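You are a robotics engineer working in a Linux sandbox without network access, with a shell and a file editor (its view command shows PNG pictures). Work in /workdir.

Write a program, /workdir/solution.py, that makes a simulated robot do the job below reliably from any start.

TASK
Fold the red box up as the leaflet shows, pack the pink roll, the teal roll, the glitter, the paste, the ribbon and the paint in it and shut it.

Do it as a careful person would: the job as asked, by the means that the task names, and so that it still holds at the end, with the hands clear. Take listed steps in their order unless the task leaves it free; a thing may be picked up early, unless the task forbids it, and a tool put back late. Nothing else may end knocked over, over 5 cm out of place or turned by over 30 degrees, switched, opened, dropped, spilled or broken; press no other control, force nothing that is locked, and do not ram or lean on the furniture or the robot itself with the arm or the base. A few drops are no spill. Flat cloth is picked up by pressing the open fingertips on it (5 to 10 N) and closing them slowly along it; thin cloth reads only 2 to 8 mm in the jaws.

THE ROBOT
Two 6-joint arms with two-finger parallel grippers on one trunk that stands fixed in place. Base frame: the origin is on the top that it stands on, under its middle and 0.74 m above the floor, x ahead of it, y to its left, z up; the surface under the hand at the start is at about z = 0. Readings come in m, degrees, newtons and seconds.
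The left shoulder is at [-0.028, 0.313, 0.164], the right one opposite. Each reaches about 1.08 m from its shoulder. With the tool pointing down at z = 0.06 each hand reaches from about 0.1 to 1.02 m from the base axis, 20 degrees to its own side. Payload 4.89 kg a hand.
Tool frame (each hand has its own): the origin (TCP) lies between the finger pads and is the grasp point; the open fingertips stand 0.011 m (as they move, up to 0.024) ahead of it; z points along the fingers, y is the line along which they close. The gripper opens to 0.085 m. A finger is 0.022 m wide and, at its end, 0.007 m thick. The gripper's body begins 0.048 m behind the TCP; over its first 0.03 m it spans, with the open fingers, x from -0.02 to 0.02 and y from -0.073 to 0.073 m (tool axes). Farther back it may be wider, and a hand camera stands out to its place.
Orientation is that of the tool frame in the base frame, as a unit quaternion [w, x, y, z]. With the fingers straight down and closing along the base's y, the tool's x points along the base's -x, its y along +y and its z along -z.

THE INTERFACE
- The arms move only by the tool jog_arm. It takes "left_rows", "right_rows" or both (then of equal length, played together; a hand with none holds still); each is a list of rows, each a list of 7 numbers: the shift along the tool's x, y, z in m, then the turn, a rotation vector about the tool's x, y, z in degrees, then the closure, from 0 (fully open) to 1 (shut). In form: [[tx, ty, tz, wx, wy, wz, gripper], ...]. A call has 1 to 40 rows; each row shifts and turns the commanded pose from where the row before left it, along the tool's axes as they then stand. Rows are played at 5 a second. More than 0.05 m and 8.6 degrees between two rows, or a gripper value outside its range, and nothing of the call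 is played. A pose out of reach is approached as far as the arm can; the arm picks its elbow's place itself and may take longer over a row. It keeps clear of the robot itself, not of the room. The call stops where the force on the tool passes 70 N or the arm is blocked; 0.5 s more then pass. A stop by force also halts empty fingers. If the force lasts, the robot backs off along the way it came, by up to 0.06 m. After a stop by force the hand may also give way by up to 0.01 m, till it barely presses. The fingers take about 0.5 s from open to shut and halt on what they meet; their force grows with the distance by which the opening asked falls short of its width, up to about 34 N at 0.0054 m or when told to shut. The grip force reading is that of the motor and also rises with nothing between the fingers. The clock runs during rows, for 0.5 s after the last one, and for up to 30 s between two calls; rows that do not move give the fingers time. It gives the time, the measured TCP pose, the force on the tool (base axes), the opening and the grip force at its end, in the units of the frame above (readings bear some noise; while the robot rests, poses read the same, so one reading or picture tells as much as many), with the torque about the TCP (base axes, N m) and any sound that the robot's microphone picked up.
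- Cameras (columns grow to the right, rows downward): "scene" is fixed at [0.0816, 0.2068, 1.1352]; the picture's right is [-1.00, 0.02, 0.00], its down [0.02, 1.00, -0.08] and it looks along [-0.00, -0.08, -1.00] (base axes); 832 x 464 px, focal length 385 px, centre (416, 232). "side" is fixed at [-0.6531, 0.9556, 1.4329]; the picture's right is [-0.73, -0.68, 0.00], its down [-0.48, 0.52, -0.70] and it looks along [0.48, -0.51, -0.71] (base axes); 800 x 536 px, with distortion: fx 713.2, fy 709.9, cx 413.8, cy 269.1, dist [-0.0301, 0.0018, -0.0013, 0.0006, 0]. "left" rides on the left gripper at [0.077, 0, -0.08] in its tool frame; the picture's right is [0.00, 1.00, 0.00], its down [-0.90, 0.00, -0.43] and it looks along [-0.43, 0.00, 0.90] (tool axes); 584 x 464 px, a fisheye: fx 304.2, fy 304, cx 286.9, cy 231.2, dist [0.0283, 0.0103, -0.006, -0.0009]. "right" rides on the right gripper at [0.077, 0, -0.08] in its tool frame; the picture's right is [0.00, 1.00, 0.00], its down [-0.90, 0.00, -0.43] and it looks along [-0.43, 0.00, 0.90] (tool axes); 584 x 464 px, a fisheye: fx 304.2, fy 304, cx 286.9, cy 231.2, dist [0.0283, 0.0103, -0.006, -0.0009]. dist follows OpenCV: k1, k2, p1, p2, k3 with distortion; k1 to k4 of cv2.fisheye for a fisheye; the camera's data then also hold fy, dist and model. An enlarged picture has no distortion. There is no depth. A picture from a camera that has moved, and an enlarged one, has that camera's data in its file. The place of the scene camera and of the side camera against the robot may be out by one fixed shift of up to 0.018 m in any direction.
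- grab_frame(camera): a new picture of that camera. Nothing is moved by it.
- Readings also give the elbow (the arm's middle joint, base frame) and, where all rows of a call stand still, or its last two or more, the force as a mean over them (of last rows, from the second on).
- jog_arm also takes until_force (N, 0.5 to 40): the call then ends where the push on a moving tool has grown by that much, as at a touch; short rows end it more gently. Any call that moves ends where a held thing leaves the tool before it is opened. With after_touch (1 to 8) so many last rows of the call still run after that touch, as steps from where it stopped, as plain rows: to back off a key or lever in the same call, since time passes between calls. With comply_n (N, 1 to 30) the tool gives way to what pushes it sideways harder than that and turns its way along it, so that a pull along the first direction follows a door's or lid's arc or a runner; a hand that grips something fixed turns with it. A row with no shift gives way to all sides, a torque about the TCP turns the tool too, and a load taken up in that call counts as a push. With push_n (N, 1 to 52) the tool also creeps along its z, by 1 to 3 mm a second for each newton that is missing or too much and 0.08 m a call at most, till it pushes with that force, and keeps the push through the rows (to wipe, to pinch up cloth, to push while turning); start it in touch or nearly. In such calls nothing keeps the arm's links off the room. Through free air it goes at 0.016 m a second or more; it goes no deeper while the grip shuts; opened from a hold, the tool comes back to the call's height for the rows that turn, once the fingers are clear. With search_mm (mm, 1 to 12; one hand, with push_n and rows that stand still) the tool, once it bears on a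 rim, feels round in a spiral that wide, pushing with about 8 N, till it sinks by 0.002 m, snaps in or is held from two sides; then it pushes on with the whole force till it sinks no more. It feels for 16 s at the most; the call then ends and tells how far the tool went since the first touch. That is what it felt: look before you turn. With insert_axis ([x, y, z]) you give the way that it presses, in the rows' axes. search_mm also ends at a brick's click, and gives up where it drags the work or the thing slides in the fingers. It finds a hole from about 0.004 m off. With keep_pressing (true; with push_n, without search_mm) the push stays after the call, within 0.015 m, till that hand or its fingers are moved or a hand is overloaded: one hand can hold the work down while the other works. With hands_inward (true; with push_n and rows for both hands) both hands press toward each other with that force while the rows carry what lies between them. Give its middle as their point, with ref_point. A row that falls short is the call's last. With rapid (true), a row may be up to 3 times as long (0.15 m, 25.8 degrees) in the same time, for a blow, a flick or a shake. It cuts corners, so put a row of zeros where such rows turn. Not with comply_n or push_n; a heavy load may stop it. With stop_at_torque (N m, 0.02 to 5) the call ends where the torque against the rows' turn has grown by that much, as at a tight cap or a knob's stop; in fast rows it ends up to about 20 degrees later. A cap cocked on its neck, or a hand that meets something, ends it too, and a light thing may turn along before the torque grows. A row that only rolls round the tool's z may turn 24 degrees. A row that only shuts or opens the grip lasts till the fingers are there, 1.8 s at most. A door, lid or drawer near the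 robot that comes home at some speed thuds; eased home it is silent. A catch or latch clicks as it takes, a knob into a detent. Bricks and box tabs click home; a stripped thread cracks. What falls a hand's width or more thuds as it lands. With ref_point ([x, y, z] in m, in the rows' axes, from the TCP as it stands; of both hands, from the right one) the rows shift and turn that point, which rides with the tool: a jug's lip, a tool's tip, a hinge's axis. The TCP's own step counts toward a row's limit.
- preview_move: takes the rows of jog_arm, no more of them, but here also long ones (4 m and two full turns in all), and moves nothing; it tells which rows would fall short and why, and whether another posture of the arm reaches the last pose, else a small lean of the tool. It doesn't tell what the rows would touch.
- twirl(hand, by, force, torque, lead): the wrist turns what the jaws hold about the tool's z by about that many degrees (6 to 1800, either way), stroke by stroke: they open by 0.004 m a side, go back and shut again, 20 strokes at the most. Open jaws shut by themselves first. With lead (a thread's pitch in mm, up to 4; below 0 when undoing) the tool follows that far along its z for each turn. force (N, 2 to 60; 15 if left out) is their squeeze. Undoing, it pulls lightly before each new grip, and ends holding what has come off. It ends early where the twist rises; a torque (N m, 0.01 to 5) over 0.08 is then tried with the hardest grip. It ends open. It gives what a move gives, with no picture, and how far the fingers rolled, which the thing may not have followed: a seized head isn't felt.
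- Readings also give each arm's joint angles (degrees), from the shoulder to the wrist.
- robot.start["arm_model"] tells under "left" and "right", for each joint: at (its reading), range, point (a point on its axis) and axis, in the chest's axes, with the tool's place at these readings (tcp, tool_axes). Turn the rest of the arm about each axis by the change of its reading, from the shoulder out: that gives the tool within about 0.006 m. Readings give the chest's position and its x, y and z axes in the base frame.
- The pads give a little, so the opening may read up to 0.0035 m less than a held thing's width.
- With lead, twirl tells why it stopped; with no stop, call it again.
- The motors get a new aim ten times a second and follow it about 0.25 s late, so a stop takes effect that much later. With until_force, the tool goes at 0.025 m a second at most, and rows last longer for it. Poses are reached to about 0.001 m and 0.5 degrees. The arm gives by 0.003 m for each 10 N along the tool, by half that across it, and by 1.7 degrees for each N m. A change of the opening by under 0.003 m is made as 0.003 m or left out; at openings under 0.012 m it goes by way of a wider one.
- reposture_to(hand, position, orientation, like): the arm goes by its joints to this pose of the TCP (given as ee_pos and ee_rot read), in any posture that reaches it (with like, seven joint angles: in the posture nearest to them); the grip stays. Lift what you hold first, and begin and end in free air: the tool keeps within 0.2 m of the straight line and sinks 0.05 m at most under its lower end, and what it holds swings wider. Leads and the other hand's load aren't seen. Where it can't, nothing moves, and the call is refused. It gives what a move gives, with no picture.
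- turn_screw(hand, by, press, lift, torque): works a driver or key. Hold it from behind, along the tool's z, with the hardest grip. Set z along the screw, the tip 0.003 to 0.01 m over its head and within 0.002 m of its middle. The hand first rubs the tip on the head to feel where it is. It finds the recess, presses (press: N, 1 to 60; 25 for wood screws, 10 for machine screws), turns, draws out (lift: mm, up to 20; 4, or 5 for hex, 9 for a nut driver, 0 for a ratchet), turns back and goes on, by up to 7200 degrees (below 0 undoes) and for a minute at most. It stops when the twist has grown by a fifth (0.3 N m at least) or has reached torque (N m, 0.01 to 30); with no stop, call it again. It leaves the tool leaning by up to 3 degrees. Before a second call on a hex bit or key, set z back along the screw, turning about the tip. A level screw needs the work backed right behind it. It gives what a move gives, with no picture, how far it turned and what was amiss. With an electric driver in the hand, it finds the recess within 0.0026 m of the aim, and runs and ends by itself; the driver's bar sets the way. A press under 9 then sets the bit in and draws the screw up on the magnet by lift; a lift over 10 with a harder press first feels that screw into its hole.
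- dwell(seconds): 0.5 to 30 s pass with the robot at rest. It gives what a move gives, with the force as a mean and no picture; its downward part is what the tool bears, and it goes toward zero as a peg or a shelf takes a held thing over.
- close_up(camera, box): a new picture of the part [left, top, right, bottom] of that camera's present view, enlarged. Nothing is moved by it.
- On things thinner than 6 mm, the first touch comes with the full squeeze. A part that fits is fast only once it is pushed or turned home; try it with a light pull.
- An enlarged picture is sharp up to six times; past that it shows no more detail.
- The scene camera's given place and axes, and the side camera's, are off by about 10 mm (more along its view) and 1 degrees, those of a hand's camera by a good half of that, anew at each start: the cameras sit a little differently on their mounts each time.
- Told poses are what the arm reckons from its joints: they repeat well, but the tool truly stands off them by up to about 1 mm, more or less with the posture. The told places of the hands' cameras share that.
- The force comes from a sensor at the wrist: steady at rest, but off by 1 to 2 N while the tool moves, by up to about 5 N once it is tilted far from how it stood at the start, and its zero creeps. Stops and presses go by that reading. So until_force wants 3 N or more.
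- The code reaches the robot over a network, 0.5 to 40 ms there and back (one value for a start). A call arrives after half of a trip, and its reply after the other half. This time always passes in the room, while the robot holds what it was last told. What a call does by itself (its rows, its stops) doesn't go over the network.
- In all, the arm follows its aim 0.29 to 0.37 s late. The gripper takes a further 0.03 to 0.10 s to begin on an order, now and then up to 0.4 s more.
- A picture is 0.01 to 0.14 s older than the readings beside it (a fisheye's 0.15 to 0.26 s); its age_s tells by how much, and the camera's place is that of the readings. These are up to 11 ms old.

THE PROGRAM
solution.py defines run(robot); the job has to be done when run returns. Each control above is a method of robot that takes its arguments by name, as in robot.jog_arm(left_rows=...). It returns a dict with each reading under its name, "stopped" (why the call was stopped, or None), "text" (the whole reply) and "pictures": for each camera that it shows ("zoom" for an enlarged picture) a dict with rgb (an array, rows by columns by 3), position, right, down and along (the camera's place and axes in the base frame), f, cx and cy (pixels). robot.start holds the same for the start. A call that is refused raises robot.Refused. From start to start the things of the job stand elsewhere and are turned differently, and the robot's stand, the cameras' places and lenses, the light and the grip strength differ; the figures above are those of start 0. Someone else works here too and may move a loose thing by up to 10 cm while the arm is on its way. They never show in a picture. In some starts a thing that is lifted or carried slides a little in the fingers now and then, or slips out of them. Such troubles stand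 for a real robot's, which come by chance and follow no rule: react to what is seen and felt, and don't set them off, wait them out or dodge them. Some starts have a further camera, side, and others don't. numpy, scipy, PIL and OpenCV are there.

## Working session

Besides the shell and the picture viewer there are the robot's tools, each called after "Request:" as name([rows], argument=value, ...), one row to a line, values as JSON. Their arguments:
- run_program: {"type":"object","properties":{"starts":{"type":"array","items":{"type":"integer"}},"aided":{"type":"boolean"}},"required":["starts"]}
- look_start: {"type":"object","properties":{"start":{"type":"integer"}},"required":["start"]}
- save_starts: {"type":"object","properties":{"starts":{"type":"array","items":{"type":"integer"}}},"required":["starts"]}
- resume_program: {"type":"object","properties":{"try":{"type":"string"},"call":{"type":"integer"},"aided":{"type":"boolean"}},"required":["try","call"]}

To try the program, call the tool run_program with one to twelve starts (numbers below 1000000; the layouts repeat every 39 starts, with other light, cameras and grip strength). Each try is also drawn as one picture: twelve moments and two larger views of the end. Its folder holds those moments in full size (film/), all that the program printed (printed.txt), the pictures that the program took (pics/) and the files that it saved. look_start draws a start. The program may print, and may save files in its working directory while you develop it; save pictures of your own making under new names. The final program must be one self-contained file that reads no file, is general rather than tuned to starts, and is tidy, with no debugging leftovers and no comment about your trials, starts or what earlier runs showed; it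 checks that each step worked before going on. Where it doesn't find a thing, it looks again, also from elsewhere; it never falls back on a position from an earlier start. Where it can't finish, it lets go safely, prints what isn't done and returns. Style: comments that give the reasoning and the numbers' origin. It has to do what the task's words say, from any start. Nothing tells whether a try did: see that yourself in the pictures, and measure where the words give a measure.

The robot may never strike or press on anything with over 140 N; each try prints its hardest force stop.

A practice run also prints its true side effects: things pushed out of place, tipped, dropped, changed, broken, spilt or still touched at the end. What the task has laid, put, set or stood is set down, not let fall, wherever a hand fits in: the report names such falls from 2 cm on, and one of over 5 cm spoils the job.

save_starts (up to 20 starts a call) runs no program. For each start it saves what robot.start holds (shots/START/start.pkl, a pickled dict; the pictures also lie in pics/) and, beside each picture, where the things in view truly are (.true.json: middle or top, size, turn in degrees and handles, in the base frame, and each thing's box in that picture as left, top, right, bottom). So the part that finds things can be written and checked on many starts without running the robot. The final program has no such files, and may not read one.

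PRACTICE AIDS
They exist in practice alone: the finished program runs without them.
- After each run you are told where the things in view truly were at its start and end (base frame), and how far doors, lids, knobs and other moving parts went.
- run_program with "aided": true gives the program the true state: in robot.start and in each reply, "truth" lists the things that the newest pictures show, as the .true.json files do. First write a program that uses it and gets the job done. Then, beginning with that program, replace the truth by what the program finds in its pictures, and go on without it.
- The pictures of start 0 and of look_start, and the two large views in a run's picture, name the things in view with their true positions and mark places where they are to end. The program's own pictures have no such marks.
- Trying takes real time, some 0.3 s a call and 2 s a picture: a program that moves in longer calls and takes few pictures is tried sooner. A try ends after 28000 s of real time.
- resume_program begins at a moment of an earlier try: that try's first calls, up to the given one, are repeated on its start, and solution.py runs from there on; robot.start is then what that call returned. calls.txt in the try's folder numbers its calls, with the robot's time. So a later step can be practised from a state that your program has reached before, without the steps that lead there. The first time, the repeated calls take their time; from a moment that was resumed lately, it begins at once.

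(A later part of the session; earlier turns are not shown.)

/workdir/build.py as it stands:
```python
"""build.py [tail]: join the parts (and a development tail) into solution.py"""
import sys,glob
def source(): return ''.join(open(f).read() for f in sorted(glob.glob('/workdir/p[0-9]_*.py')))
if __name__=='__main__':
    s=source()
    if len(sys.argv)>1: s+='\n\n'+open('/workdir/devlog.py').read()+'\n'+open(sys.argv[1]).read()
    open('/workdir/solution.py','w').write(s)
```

View /tmp/m.png

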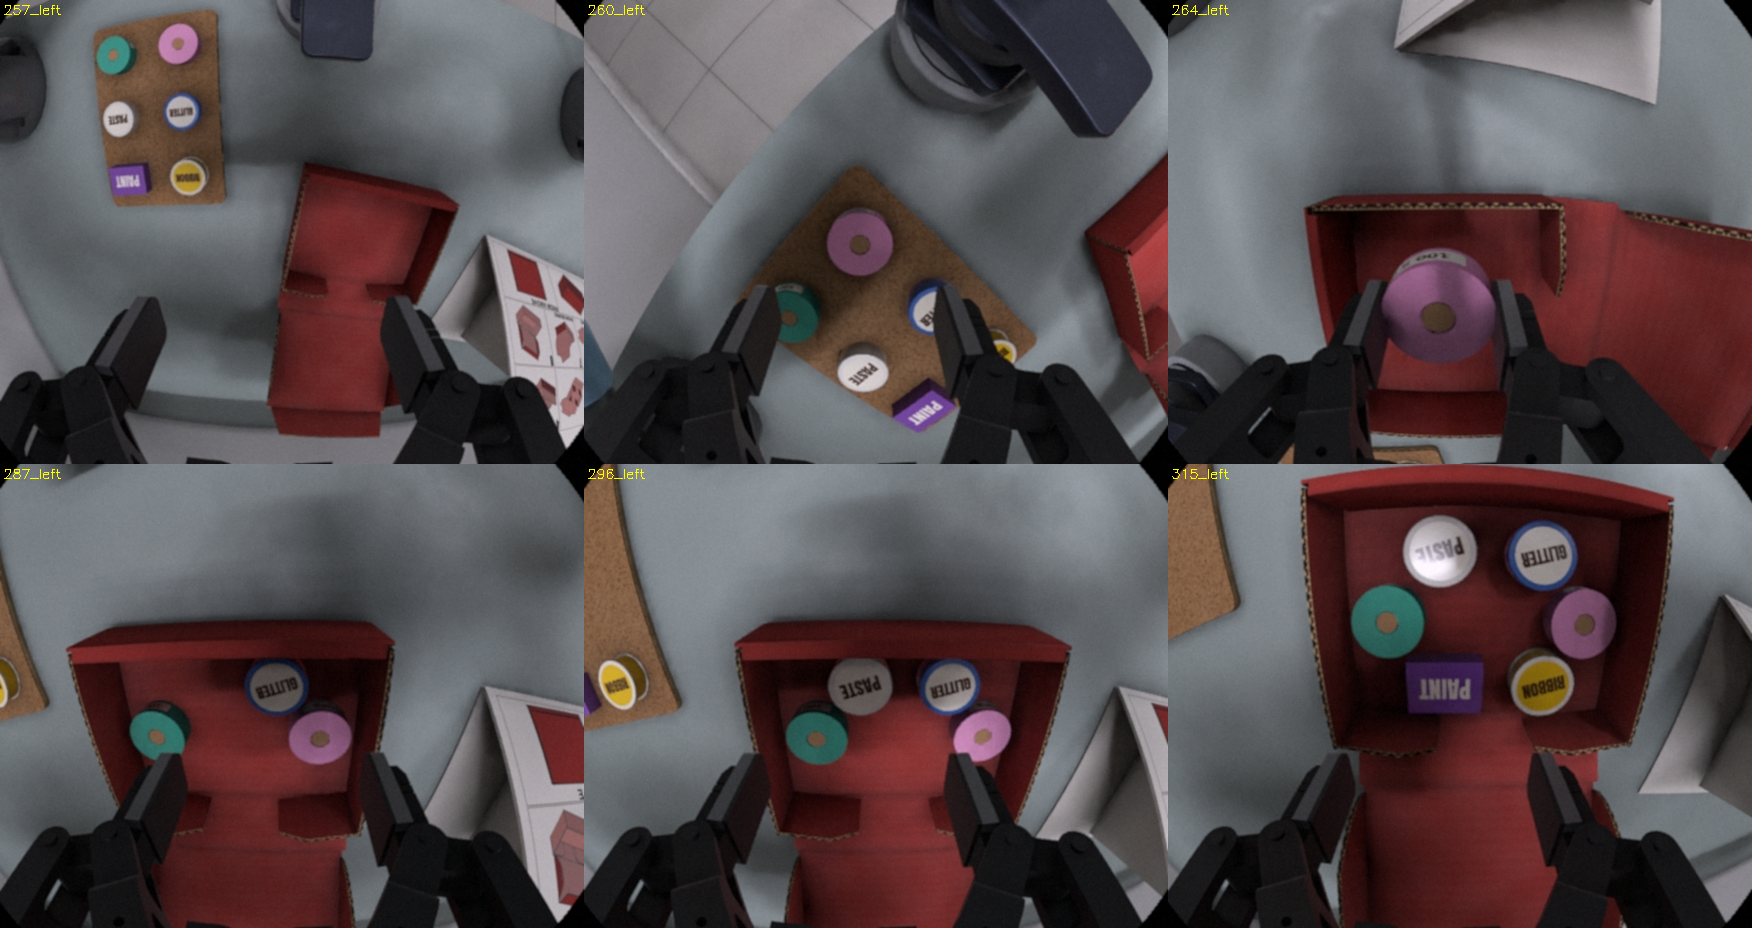

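```bash
cd /workdir && ls && wc -l p*.py devlog.py build.py t*.py
```

```text
__pycache__
at.sh
build.py
cam.py
chk.py
dev.py
devlog.py
dry.py
dry2.py
dry3.py
dry4.py
env.py
geo.py
half2.py
kin.py
lg.sh
lib.py
log.txt
map.py
mont.py
mount1.pkl
obst.py
old_sol_030.py
p1_base.py
p2_arms.py
p3_tray.py
p4_lid.py
p5_goods.py
pics
runs
s1.py
s2.py
s3.py
s4.py
s4b.py
s5.py
s6.py
s7.py
s8.py
s9.py
shots
solution.py
start0
steps.py
summ.py
t1.py
t2.py
t3.py
t_geo.py
t_vis.py
te.py
tl.py
ts.py
tv.py
vis.py
wp.py
  284 p1_base.py
  176 p2_arms.py
  366 p3_tray.py
  128 p4_lid.py
  205 p5_goods.py
   80 devlog.py
    7 build.py
   17 t1.py
   23 t2.py
    8 t3.py
   33 t_geo.py
   25 t_vis.py
   14 te.py
   21 tl.py
   14 ts.py
   22 tv.py
 1423 total
```

```bash
cd /workdir && cat p1_base.py
```

```text
from typing import NamedTuple

import cv2
import numpy as np
from scipy.ndimage import map_coordinates
from scipy.optimize import least_squares
from scipy.spatial.transform import Rotation

X, Y, Z = np.eye(3)
HANDS = ('left', 'right')


class Trouble(Exception):
    """A step did not work and could not be put right."""


def vec(*a):
    return np.array(a, float)


def sin(deg):
    return np.sin(np.radians(deg))


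def cos(deg):
    return np.cos(np.radians(deg))


def unit(a):
    return a / (np.linalg.norm(a, axis=-1, keepdims=True) + 1e-12)


def turn(axis, deg):
    x, y, z = axis
    k = np.array([[0, -z, y], [z, 0, -x], [-y, x, 0]])
    return np.eye(3) + sin(deg) * k + (1 - cos(deg)) * k @ k


def azimuth(d):
    return np.degrees(np.arctan2(d[1], d[0]))


# ---------------------------------------------------------------- the card
# Flat blank in mm, measured in rectified pictures: u runs from the middle of
# the floor toward the lid, v to the left. The card is 3 thick and bends about
# its mid plane.
HALF = 1.5
FLOOR_U, FLOOR_V = 71.5, 86.4      # creases round the floor
WALL = 51.0                        # height of a wall above its crease
EAR_U = 68.3                       # creases of the ears
FRONT_REACH = 106.5                # front crease to the inner wall's cut edge


def mirrored(half):
    return half + [(u, -v) for u, v in half[::-1]]


def panels():
    """name: (parent, point of the crease, direction away from it, outline, its cut edges)"""
    out = {'floor': (None, None, None, mirrored([(-FLOOR_U, FLOOR_V), (FLOOR_U, FLOOR_V)]), ())}
    rim = FLOOR_V + WALL
    ear = [(EAR_U, 90), (127.7, 90), (127.7, 125.5), (107.7, 135.5), (EAR_U, 135.5)]
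    wing = [(130, 82), (131.5, 90), (137, 99.5), (152, 112), (177, 125), (234, 125), (250.6, 82)]
    for s, hand in zip((1, -1), HANDS):
        side = [(-EAR_U, FLOOR_V * s), (-EAR_U, rim * s), (EAR_U, rim * s), (EAR_U, FLOOR_V * s)]
        out[hand + ' side'] = ('floor', side[0], (0, s), side, (1,))
        for a, end in ((-1, ' front ear'), (1, ' back ear')):
            out[hand + end] = (hand + ' side', (EAR_U * a, 0), (a, 0),
                               [(u * a, v * s) for u, v in ear], (0, 1, 2, 3))
    for name, parent, near, far, cut in (
            ('front wall', 'floor', (-71.5, 86.5), (-122.5, 86.5), (0, 2)),
            ('wall top', 'front wall', (-122.5, 83.4), (-128.8, 83.4), ()),
            ('inner wall', 'wall top', (-128.8, 83.4), (-178.0, 80.8), (0, 1, 2)),
            ('back wall', 'floor', (71.5, 86.0), (122.5, 86.0), (0, 2)),
            ('lid', 'back wall', (122.5, 82.0), (255.4, 82.0), ()),
            ('flap', 'lid', (255.4, 77.0), (299.7, 66.0), (0, 1, 2))):
        out[name] = (parent, near, (np.sign(near[0]), 0), mirrored([near, far]), cut)
    for s, hand in zip((1, -1), HANDS):
        out[hand + ' wing'] = ('lid', (0, 82 * s), (0, s), [(u, v * s) for u, v in wing], range(6))
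    return out


PANELS = panels()
NAMES = list(PANELS)
OUTLINES = [np.array(PANELS[name][3], float) for name in NAMES]


def edge_samples():
    """Points every 5 mm along all outlines: place, outward normal, panel, whether the edge is cut."""
    rows = []
    for i, outline in enumerate(OUTLINES):
        for e, (a, b) in enumerate(zip(outline, np.roll(outline, -1, 0))):
            length = np.linalg.norm(b - a)
            normal = vec(b[1] - a[1], a[0] - b[0]) / length
            normal *= np.sign(normal @ (a - outline.mean(0)))
            count = max(1, int((length - 4) / 5))
            for t in (2 + (np.arange(count) + 0.5) * (length - 4) / count) / length:
                p = a + (b - a) * t
                if p[0] > -177.9 or not 27 < abs(p[1]) < 67:      # the two tabs stand out there
                    rows.append([*p, 0, *normal, 0, i, e in PANELS[NAMES[i]][4]])
    rows = np.array(rows)
    return rows[:, :3], rows[:, 3:6], rows[:, 6].astype(int), rows[:, 7] > 0


EDGE_AT, EDGE_OUT, EDGE_OF, EDGE_CUT = edge_samples()


def frames(shape):
    """Rotation and shift of each panel, from flat (u, v, 0) to the base frame.

    A shape holds x, y, yaw and each crease's angle; z and pitch (about the
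    front wall's foot) are for when the box is held up."""
    yaw = turn(Z, shape['yaw'])
    rot = yaw @ turn(Y, -shape.get('pitch', 0))
    middle = vec(shape['x'], shape['y'], shape.get('z', 0) + HALF)
    out = {'floor': (rot, middle + (yaw - rot) @ vec(-FLOOR_U - HALF, 0, -HALF))}
    for name, (parent, at, away, _, _) in PANELS.items():
        if parent:
            bend, at = turn((away[1], -away[0], 0), shape.get(name, 0)), vec(*at, 0)
            rot, shift = out[parent]
            out[name] = (rot @ bend, rot @ (at - bend @ at) + shift)
    return np.array([out[n][0] for n in NAMES]), np.array([out[n][1] for n in NAMES])


def place(frame, owner, points):
    return np.einsum('nij,nj->ni', frame[0][owner], points) + frame[1][owner]


def first_hit(frame, eye, points, skip, margin):
    """Share of the way from the eye to each point at which card is first met (inf for never)."""
    first = np.full(len(points), np.inf)
    for i, (rot, shift, outline) in enumerate(zip(*frame, OUTLINES)):
        e, p = (eye - shift) @ rot, (points - shift) @ rot
        t = (e[2] - np.sign(e[2]) * HALF) / (e[2] - p[:, 2] + 1e-9)
        q = (e[:2] + t[:, None] * (p[:, :2] - e[:2]))[:, None] - outline
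        d = unit(np.roll(outline, -1, 0) - outline)
        side = d[:, 0] * q[..., 1] - d[:, 1] * q[..., 0]
        hit = ((side > -margin).all(1) | (side < margin).all(1)) & (t > 0) & (skip != i)
        first[hit] = np.minimum(first, t)[hit]
    return first


# ---------------------------------------------------------------- seeing
class Camera:
    """What stays the same for a hand's camera: its colour cast and how it sits off its told place."""

    def __init__(self, picture):
        # The start picture shows mostly table and walls, which are near grey.
        rgb = picture['rgb'][::4, ::4].reshape(-1, 3).astype(np.float32)
        level = rgb.sum(1)
        self.gain = 150 / np.median(rgb[level > np.percentile(level, 55)], 0)
        self.mount = np.zeros(6)      # shift in mm and turn in degrees, in its own axes


class View:
    def __init__(self, picture, camera):
        self.lens, self.camera = picture, camera
        self.told = np.array(picture['position']) * 1000
        u, _, v = np.linalg.svd(np.array([picture[k] for k in ('right', 'down', 'along')]).T)
        self.axes = u @ v
        self.rgb = cv2.GaussianBlur(picture['rgb'].astype(np.float32), (0, 0), 0.7) * camera.gain
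        self.red = self.rgb[..., 0] - self.rgb[..., 1]
        self.light = self.rgb[..., 0] + self.rgb[..., 1] + 10

    def eye(self):
        return self.told + self.axes @ self.camera.mount[:3]

    def project(self, points):
        axes = self.axes @ Rotation.from_rotvec(self.camera.mount[3:], degrees=True).as_matrix()
        d, c = (points - self.eye()) @ axes, self.lens
        r = np.hypot(d[..., 0], d[..., 1]) + 1e-9
        t = np.minimum(np.arctan2(r, d[..., 2]), 1.4)
        scale = t * np.polyval([*c['dist'][::-1], 1], t * t) / r
        return np.stack([c['cx'] + c['f'] * d[..., 0] * scale, c['cy'] + c['fy'] * d[..., 1] * scale], -1)

    def inside(self, uv):
        return ((uv > 6) & (uv < vec(*self.red.shape[::-1]) - 7)).all(-1)

    @staticmethod
    def sample(image, uv):
        return map_coordinates(image, [uv[..., 1], uv[..., 0]], order=1, mode='nearest')

    def outline(self, shape):
        """Points where red should end in this view: panel, place in it, place in the room, way out."""
        frame, eye = frames(shape), self.eye()
        rot, middle = frame[0][EDGE_OF], place(frame, EDGE_OF, EDGE_AT)
        ray = unit(eye - middle)
        facing = (ray * rot[:, :, 2]).sum(1)
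        outward = np.einsum('nij,nj->ni', rot, EDGE_OUT)
        across = unit(np.cross(np.cross(outward, rot[:, :, 2]), ray))
        across *= np.sign((across * outward).sum(1))[:, None]
        # A cut edge is not red, so red ends at the face turned to us. A bent
        # crease is round and red, and shows only against the background.
        offset = np.where(EDGE_CUT[:, None], np.sign(facing)[:, None] * rot[:, :, 2], across) * HALF
        points = middle + offset
        keep = (abs(facing) > 0.2) & self.inside(self.project(points))
        keep &= np.where(EDGE_CUT, first_hit(frame, eye, points, EDGE_OF, 2) > 0.98,
                         np.isinf(first_hit(frame, eye, points + 3 * across, -1, 0.5)))
        local = EDGE_AT + np.einsum('nji,nj->ni', rot, offset)
        return EDGE_OF[keep], local[keep], points[keep], across[keep]

    def match(self, shape, reach):
        """Look across the expected outline, up to reach mm, for the nearest step from red to not red."""
        owner, local, points, across = self.outline(shape)
        uv = self.project(points)
        normal = self.project(points + across) - uv
        span = np.clip(reach * np.linalg.norm(normal, axis=1), 2.5, 30)
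        normal = unit(normal)
        steps = np.arange(-span.max(initial=1) - 4, span.max(initial=1) + 4, 0.5)
        line = uv[:, None] + steps[None, :, None] * normal[:, None]
        red, light = self.sample(self.red, line), self.sample(self.light, line)
        inner, outer = np.s_[:, :-11], np.s_[:, 11:]      # 2.5 px to either side
        half = (red[inner] + red[outer]) / 2
        before, after = red[:, 5:-6] - half, red[:, 6:-5] - half
        at = steps[5:-6] + 0.5 * before / np.maximum(before - after, 1e-6)
        # Card reads 0.45 or more in red / light, all else under 0.3; the black fingers are no edge.
        good = ((before > 0) & (after <= 0) & (red[inner] > 0.35 * light[inner])
                & (red[outer] < 0.27 * light[outer]) & (red[inner] - red[outer] > 20)
                & (light[outer] > 90) & (abs(at) < span[:, None]))
        best = np.argmin(np.where(good, abs(at), 1e9), 1)
        row = np.arange(len(best))
        hit = good[row, best]
        return owner[hit], local[hit], normal[hit], (uv + at[row, best][:, None] * normal)[hit]

    def clashes(self, shape):
        """For points 7 mm to either side of the outline: whether their colour speaks against this shape."""
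        frame, eye = frames(shape), self.eye()
        points = np.vstack([place(frame, EDGE_OF, EDGE_AT + side * EDGE_OUT) for side in (-7, 7)])
        points = points[self.inside(self.project(points))]
        red, light = (self.sample(image, self.project(points)) for image in (self.red, self.light))
        card = np.isfinite(first_hit(frame, eye, points, -1, -3)) & (light > 90)
        bare = np.isinf(first_hit(frame, eye, points, -1, 4)) & (light > 90)
        return np.r_[(red < 0.15 * light)[card] & (light > 200)[card], (red > 0.35 * light)[bare]]

    def rims(self, shape, panel):
        """Score for a panel that stands before red: its cut edge should show there as a line that is not red."""
        frame, eye = frames(shape), self.eye()
        pick = EDGE_CUT & (EDGE_OF == NAMES.index(panel))
        rot, points = frame[0][NAMES.index(panel)], place(frame, EDGE_OF[pick], EDGE_AT[pick])
        seen = ((unit(eye - points) * (EDGE_OUT[pick] @ rot.T)).sum(1) > 0.4) & self.inside(self.project(points))
        points = points[seen & (first_hit(frame, eye, points, EDGE_OF[pick], 1) > 0.98)]
        uv = self.project(points[:, None] + vec(-6, -1.5, 0, 1.5, 6)[:, None] * rot[:, 2])
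        red = self.sample(self.red, uv) > 0.33 * self.sample(self.light, uv)
        return (red[:, 0] & red[:, 4] & ~red[:, 2]).sum() - red.all(1).sum()

    def misses(self, frame, matched):
        owner, local, normal, uv = matched
        return ((self.project(place(frame, owner, local)) - uv) * normal).sum(1)


def fit(views, shape, spread, calibrate=(), reaches=(8, 4, 2.5, 2)):
    """Adjust the entries of shape named in spread (their uncertainty), and the given cameras' mounts.

    Returns the new shape and, for each panel, how many outline points agree with it."""
    shape, names = dict(shape), list(spread)
    prior = np.r_[[shape.get(n, 0) for n in names], np.zeros(6 * len(calibrate))]
    # A hand's camera is told to about 5 mm (more along its view) and 0.6 degrees; an edge is found to half a pixel.
    sigma = np.r_[list(spread.values()), [5, 5, 10, 0.6, 0.6, 0.6] * len(calibrate)]
    x = np.concatenate([prior[:len(names)]] + [c.mount for c in calibrate])

    def apply(x):
        shape.update(zip(names, x))
        for camera, mount in zip(calibrate, x[len(names):].reshape(-1, 6)):
            camera.mount = mount.copy()
        return frames(shape)

    def residuals(x):
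        frame = apply(x)
        miss = np.concatenate([v.misses(frame, m) for v, m in zip(views, matches)]) / slack
        return np.r_[slack * np.sign(miss) * np.sqrt(np.log1p(miss ** 2)), 0.5 * (x - prior) / sigma]      # Cauchy loss

    for reach in reaches:
        apply(x)
        matches, slack = [v.match(shape, reach) for v in views], max(0.5, reach / 4)
        x = least_squares(residuals, x, x_scale=sigma, max_nfev=8).x
    frame = apply(x)
    agree = np.concatenate([m[0][abs(v.misses(frame, m)) < 1.5] for v, m in zip(views, matches)])
    return shape, dict(zip(NAMES, np.bincount(agree, minlength=len(NAMES))))


def scan(views, shape, name, values):
    """The shape with the value of one crease that the pictures bear out best."""
    return max(({**shape, name: a} for a in values),
               key=lambda s: sum(len(v.match(s, 4)[0]) - v.clashes(s).sum() + 2 * v.rims(s, name) for v in views))
```

```bash
cd /workdir && cat p2_arms.py
```

```text
# ---------------------------------------------------------------- the arms
def pointing(camera, lean=0, toward=0):
    """Tool axes: fingers down, the camera at one azimuth, the hand leaning toward another."""
    return turn((-sin(toward), cos(toward), 0), lean) @ turn(Z, camera + 180) @ np.diag([-1., 1, -1])


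def tip_ahead(gap):
    """The fingers swing on 57 mm links: their tips are 11 mm ahead of the TCP open, 24 shut."""
    return np.sqrt(57.15 ** 2 - (gap / 2 - 5) ** 2) - 33.25


class Pose(NamedTuple):
    at: np.ndarray        # TCP in mm
    axes: np.ndarray
    gap: float = 0        # opening asked of the fingers
    pace: float = 45      # mm a row on the way here

    def moved(self, shift):
        return self._replace(at=self.at + shift)

    def backed(self, way):
        return self.moved(-way * self.axes[:, 2])

    def opened(self, gap):
        return self._replace(gap=gap)

    def slowly(self, pace):
        return self._replace(pace=pace)


def balls(links):
    """Cover (start, end, radius) links with balls: rows of x, y, z, radius."""
    return np.array([[*p, radius] for a, b, radius in links
                     for p in np.linspace(a, b, int(np.linalg.norm(b - a) / radius * 2) + 2)])


def between(a, b):
    return (np.linalg.norm(a[:, None, :3] - b[:, :3], axis=2) - a[:, None, 3] - b[:, 3]).min()


# The post that carries the scene camera, measured in the pictures like the room below.
POST = balls([(vec(0, 0, 0), vec(0, 0, 50), 55), (vec(-30, 0, 100), vec(50, 0, 100), 40),
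              (vec(0, 0, 100), vec(-100, 0, 800), 35)])


def arm_body(hand, pose):
    """Balls round an arm in this pose, and how far it is from its limits and from itself.

    The link lengths are those of arm_model; the left arm is the right one's mirror image."""
    flip = vec(1, -1 if hand == 'left' else 1, 1)
    p, (x, y, z), foot = pose.at * flip, pose.axes.T * flip, vec(60, -420, 164)
    third = p - 242 * z
    heading = azimuth(third - foot) - np.degrees(np.arcsin(min(1, 134 / np.hypot(*(third - foot)[:2]))))
    ahead, aside = vec(cos(heading), sin(heading), 0), vec(-sin(heading), cos(heading), 0)
    link = unit(np.cross(z, aside))
    second = third - 100 * link
    first = second - 134 * aside
    r = first - foot
    bend = np.degrees(np.arccos(np.clip((r @ r - 425 ** 2 - 392 ** 2) / (2 * 425 * 392), -1, 1)))
    lift = azimuth((r[2], r @ ahead)) - azimuth((425 + 392 * cos(bend), 392 * sin(bend)))
    elbow = foot + 425 * (sin(lift) * ahead + cos(lift) * Z)
    roll = azimuth((-link @ x, np.cross(x, link) @ z))
    root = balls([(foot - 164 * Z, foot + 20 * Z, 65), (foot + 40 * aside, foot + 160 * aside, 60),
                  (foot + 138 * aside, elbow + 138 * aside, 55)])
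    fore = balls([(elbow + 10 * aside, elbow + 160 * aside, 62), (elbow + 7 * aside, first + 7 * aside, 42)])
    wrist = balls([(first - 15 * aside, second - 7 * aside, 43), (second - 15 * link, third, 43),
                   (third - 15 * z, third + 100 * z, 43)])
    tool = balls([(p - 140 * z, p - 85 * z, 40), (p - 65 * z - 45 * y, p - 65 * z + 45 * y, 20),
                  (p - 88 * z + 40 * x, p - 88 * z + 80 * x, 20), (p - 40 * z, p - 10 * z, 15)])
    spare = min(5 * (160 - bend), 3 * (bend - 15), 2 * (174 - abs(roll)), 3 * (72 - 90 + np.degrees(np.arccos(abs(z @ aside)))),
                between(root, np.vstack([wrist, tool])), between(fore, tool))
    return np.vstack([root, fore, wrist, tool]) * [*flip, 1], spare


def room_gap(body):
    """Distance to the walls, the shelf, the standing leaflet, the table and the post."""
    x, y, z, radius = body.T
    shelf = np.hypot(np.maximum(520 - x, 0), np.maximum(470 - z, 0))
    face = np.max([0.4 * z - 0.92 * (x - 305), z - 270, x - 560, 0 * x], 0)
    leaflet = np.hypot(face, np.maximum(np.interp(x, (305, 420), (225, 190)) - y, 0))
    table = np.where(radius < 44, z + 15 * (radius < 16), np.inf)      # the fingers may come down to it
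    return min((np.min([y + 540, 735 - x, shelf, leaflet, table], 0) - radius).min(), between(body, POST))


def clearance(poses):
    """The least room in mm that the arms have in these poses."""
    bodies, spares = zip(*(arm_body(hand, pose) for hand, pose in poses.items()))
    return min(*spares, *map(room_gap, bodies), between(*bodies) if len(bodies) > 1 else np.inf)


def lean_and_roll(hand, axes):
    """The tool's lean as a rotation vector, and the camera's azimuth as the wrist has to wind to it."""
    axis = np.cross(-Z, axes[:, 2])
    lean = azimuth((-axes[2, 2], np.linalg.norm(axis)))
    least = -50 if hand == 'left' else -310      # the last joint's two ends meet about there
    roll = azimuth(turn(unit(axis), -lean) @ axes[:, 0])
    return vec(*unit(axis)[:2] * lean, (roll - least) % 360 + least)


def stride(hand, start, end):
    """The poses, one a row, that lead from start to end."""
    a, b = lean_and_roll(hand, start.axes), lean_and_roll(hand, end.axes)
    swing = np.degrees(Rotation.from_matrix(start.axes.T @ end.axes).magnitude())
    if swing < 40:
        b[2] = a[2] + (b[2] - a[2] + 180) % 360 - 180
    if swing > 8.4:
        swing = np.linalg.norm((b - a)[:2]) + abs(b - a)[2]
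    count = int(np.ceil(max(0.1, np.linalg.norm(end.at - start.at) / end.pace - 1e-6, swing / 8.4)))
    poses = []
    for share in np.arange(1, count + 1) / count:
        *lean, roll = a + (b - a) * share
        axes = turn(unit(vec(*lean, 0)), np.hypot(*lean)) @ pointing(roll)
        poses.append(Pose(start.at + (end.at - start.at) * share, axes, end.gap))
    return poses


class Arms:
    def __init__(self, robot):
        self.robot, self.reply, self.heard = robot, robot.start, ''
        self.aim = {hand: self.measured(hand) for hand in HANDS}

    def measured(self, hand):
        w, *xyz = self.reply[hand + '_ee_rot']
        return Pose(vec(*self.reply[hand + '_ee_pos']) * 1000, Rotation.from_quat([*xyz, w]).as_matrix(),
                    float(np.clip(self.reply[hand + '_grip_width'] * 1000, 0, 85)))

    def force(self, hand):
        return vec(*self.reply[hand + '_wrist_force'])

    def plan(self, ways):
        """Rows of poses for both hands together, and the least room along them."""
        paths = {}
        for hand in HANDS:
            paths[hand] = [self.aim[hand]]
            for pose in ways.get(hand, ()):
                paths[hand] += stride(hand, paths[hand][-1], pose)
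        count = max(map(len, paths.values()))
        rows = [{hand: path[min(i, len(path) - 1)] for hand, path in paths.items()} for i in range(1, count)]
        return rows, min(map(clearance, rows[::-2]), default=np.inf)

    def move(self, rest=0, **ways):
        """Take each named hand through its poses; two rows of rest let it settle for a reading or picture."""
        rows, room = self.plan(ways)
        if room < min(-5, clearance(self.aim) - 1):
            raise Trouble('there is no room for the arms')
        rows += (rows[-1:] or [dict(self.aim)]) * rest
        for first in range(0, len(rows), 40):
            steps = {hand + '_rows': [self.step(hand, row[hand]) for row in rows[first:first + 40]] for hand in ways}
            self.note(self.robot.jog_arm(**steps))

    def travel(self, **ways):
        """A move through free air: where the arms would meet, one of them sets out later."""
        options = [{**ways, late: [self.aim[late]] * wait + ways[late]} for wait in (0, 4, 8, 16) for late in ways]
        self.move(2, **max(options, key=lambda option: min(self.plan(option)[1], 15)))

    def go(self, hand, *poses, rest=0):
        self.move(rest, **{hand: poses})

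    def step(self, hand, pose):
        last, self.aim[hand] = self.aim[hand], pose
        swing = Rotation.from_matrix(last.axes.T @ pose.axes).as_rotvec(degrees=True)
        return [*map(float, [*(pose.at - last.at) @ last.axes / 1000, *swing, 1 - pose.gap / 85])]

    def note(self, reply):
        self.reply = reply
        self.heard += reply['text']
        # A hand that presses as hard as we ever ask stands 12 mm off its aim.
        astray = any(np.linalg.norm(self.measured(h).at - self.aim[h].at) > 20 for h in HANDS)
        if reply['stopped'] or astray:
            self.aim = {h: self.measured(h).opened(self.aim[h].gap) for h in HANDS}
            raise Trouble('an arm was stopped: ' + (reply['stopped'] or 'it fell short'))

    def wait(self, seconds):
        self.note(self.robot.dwell(seconds=seconds))
```

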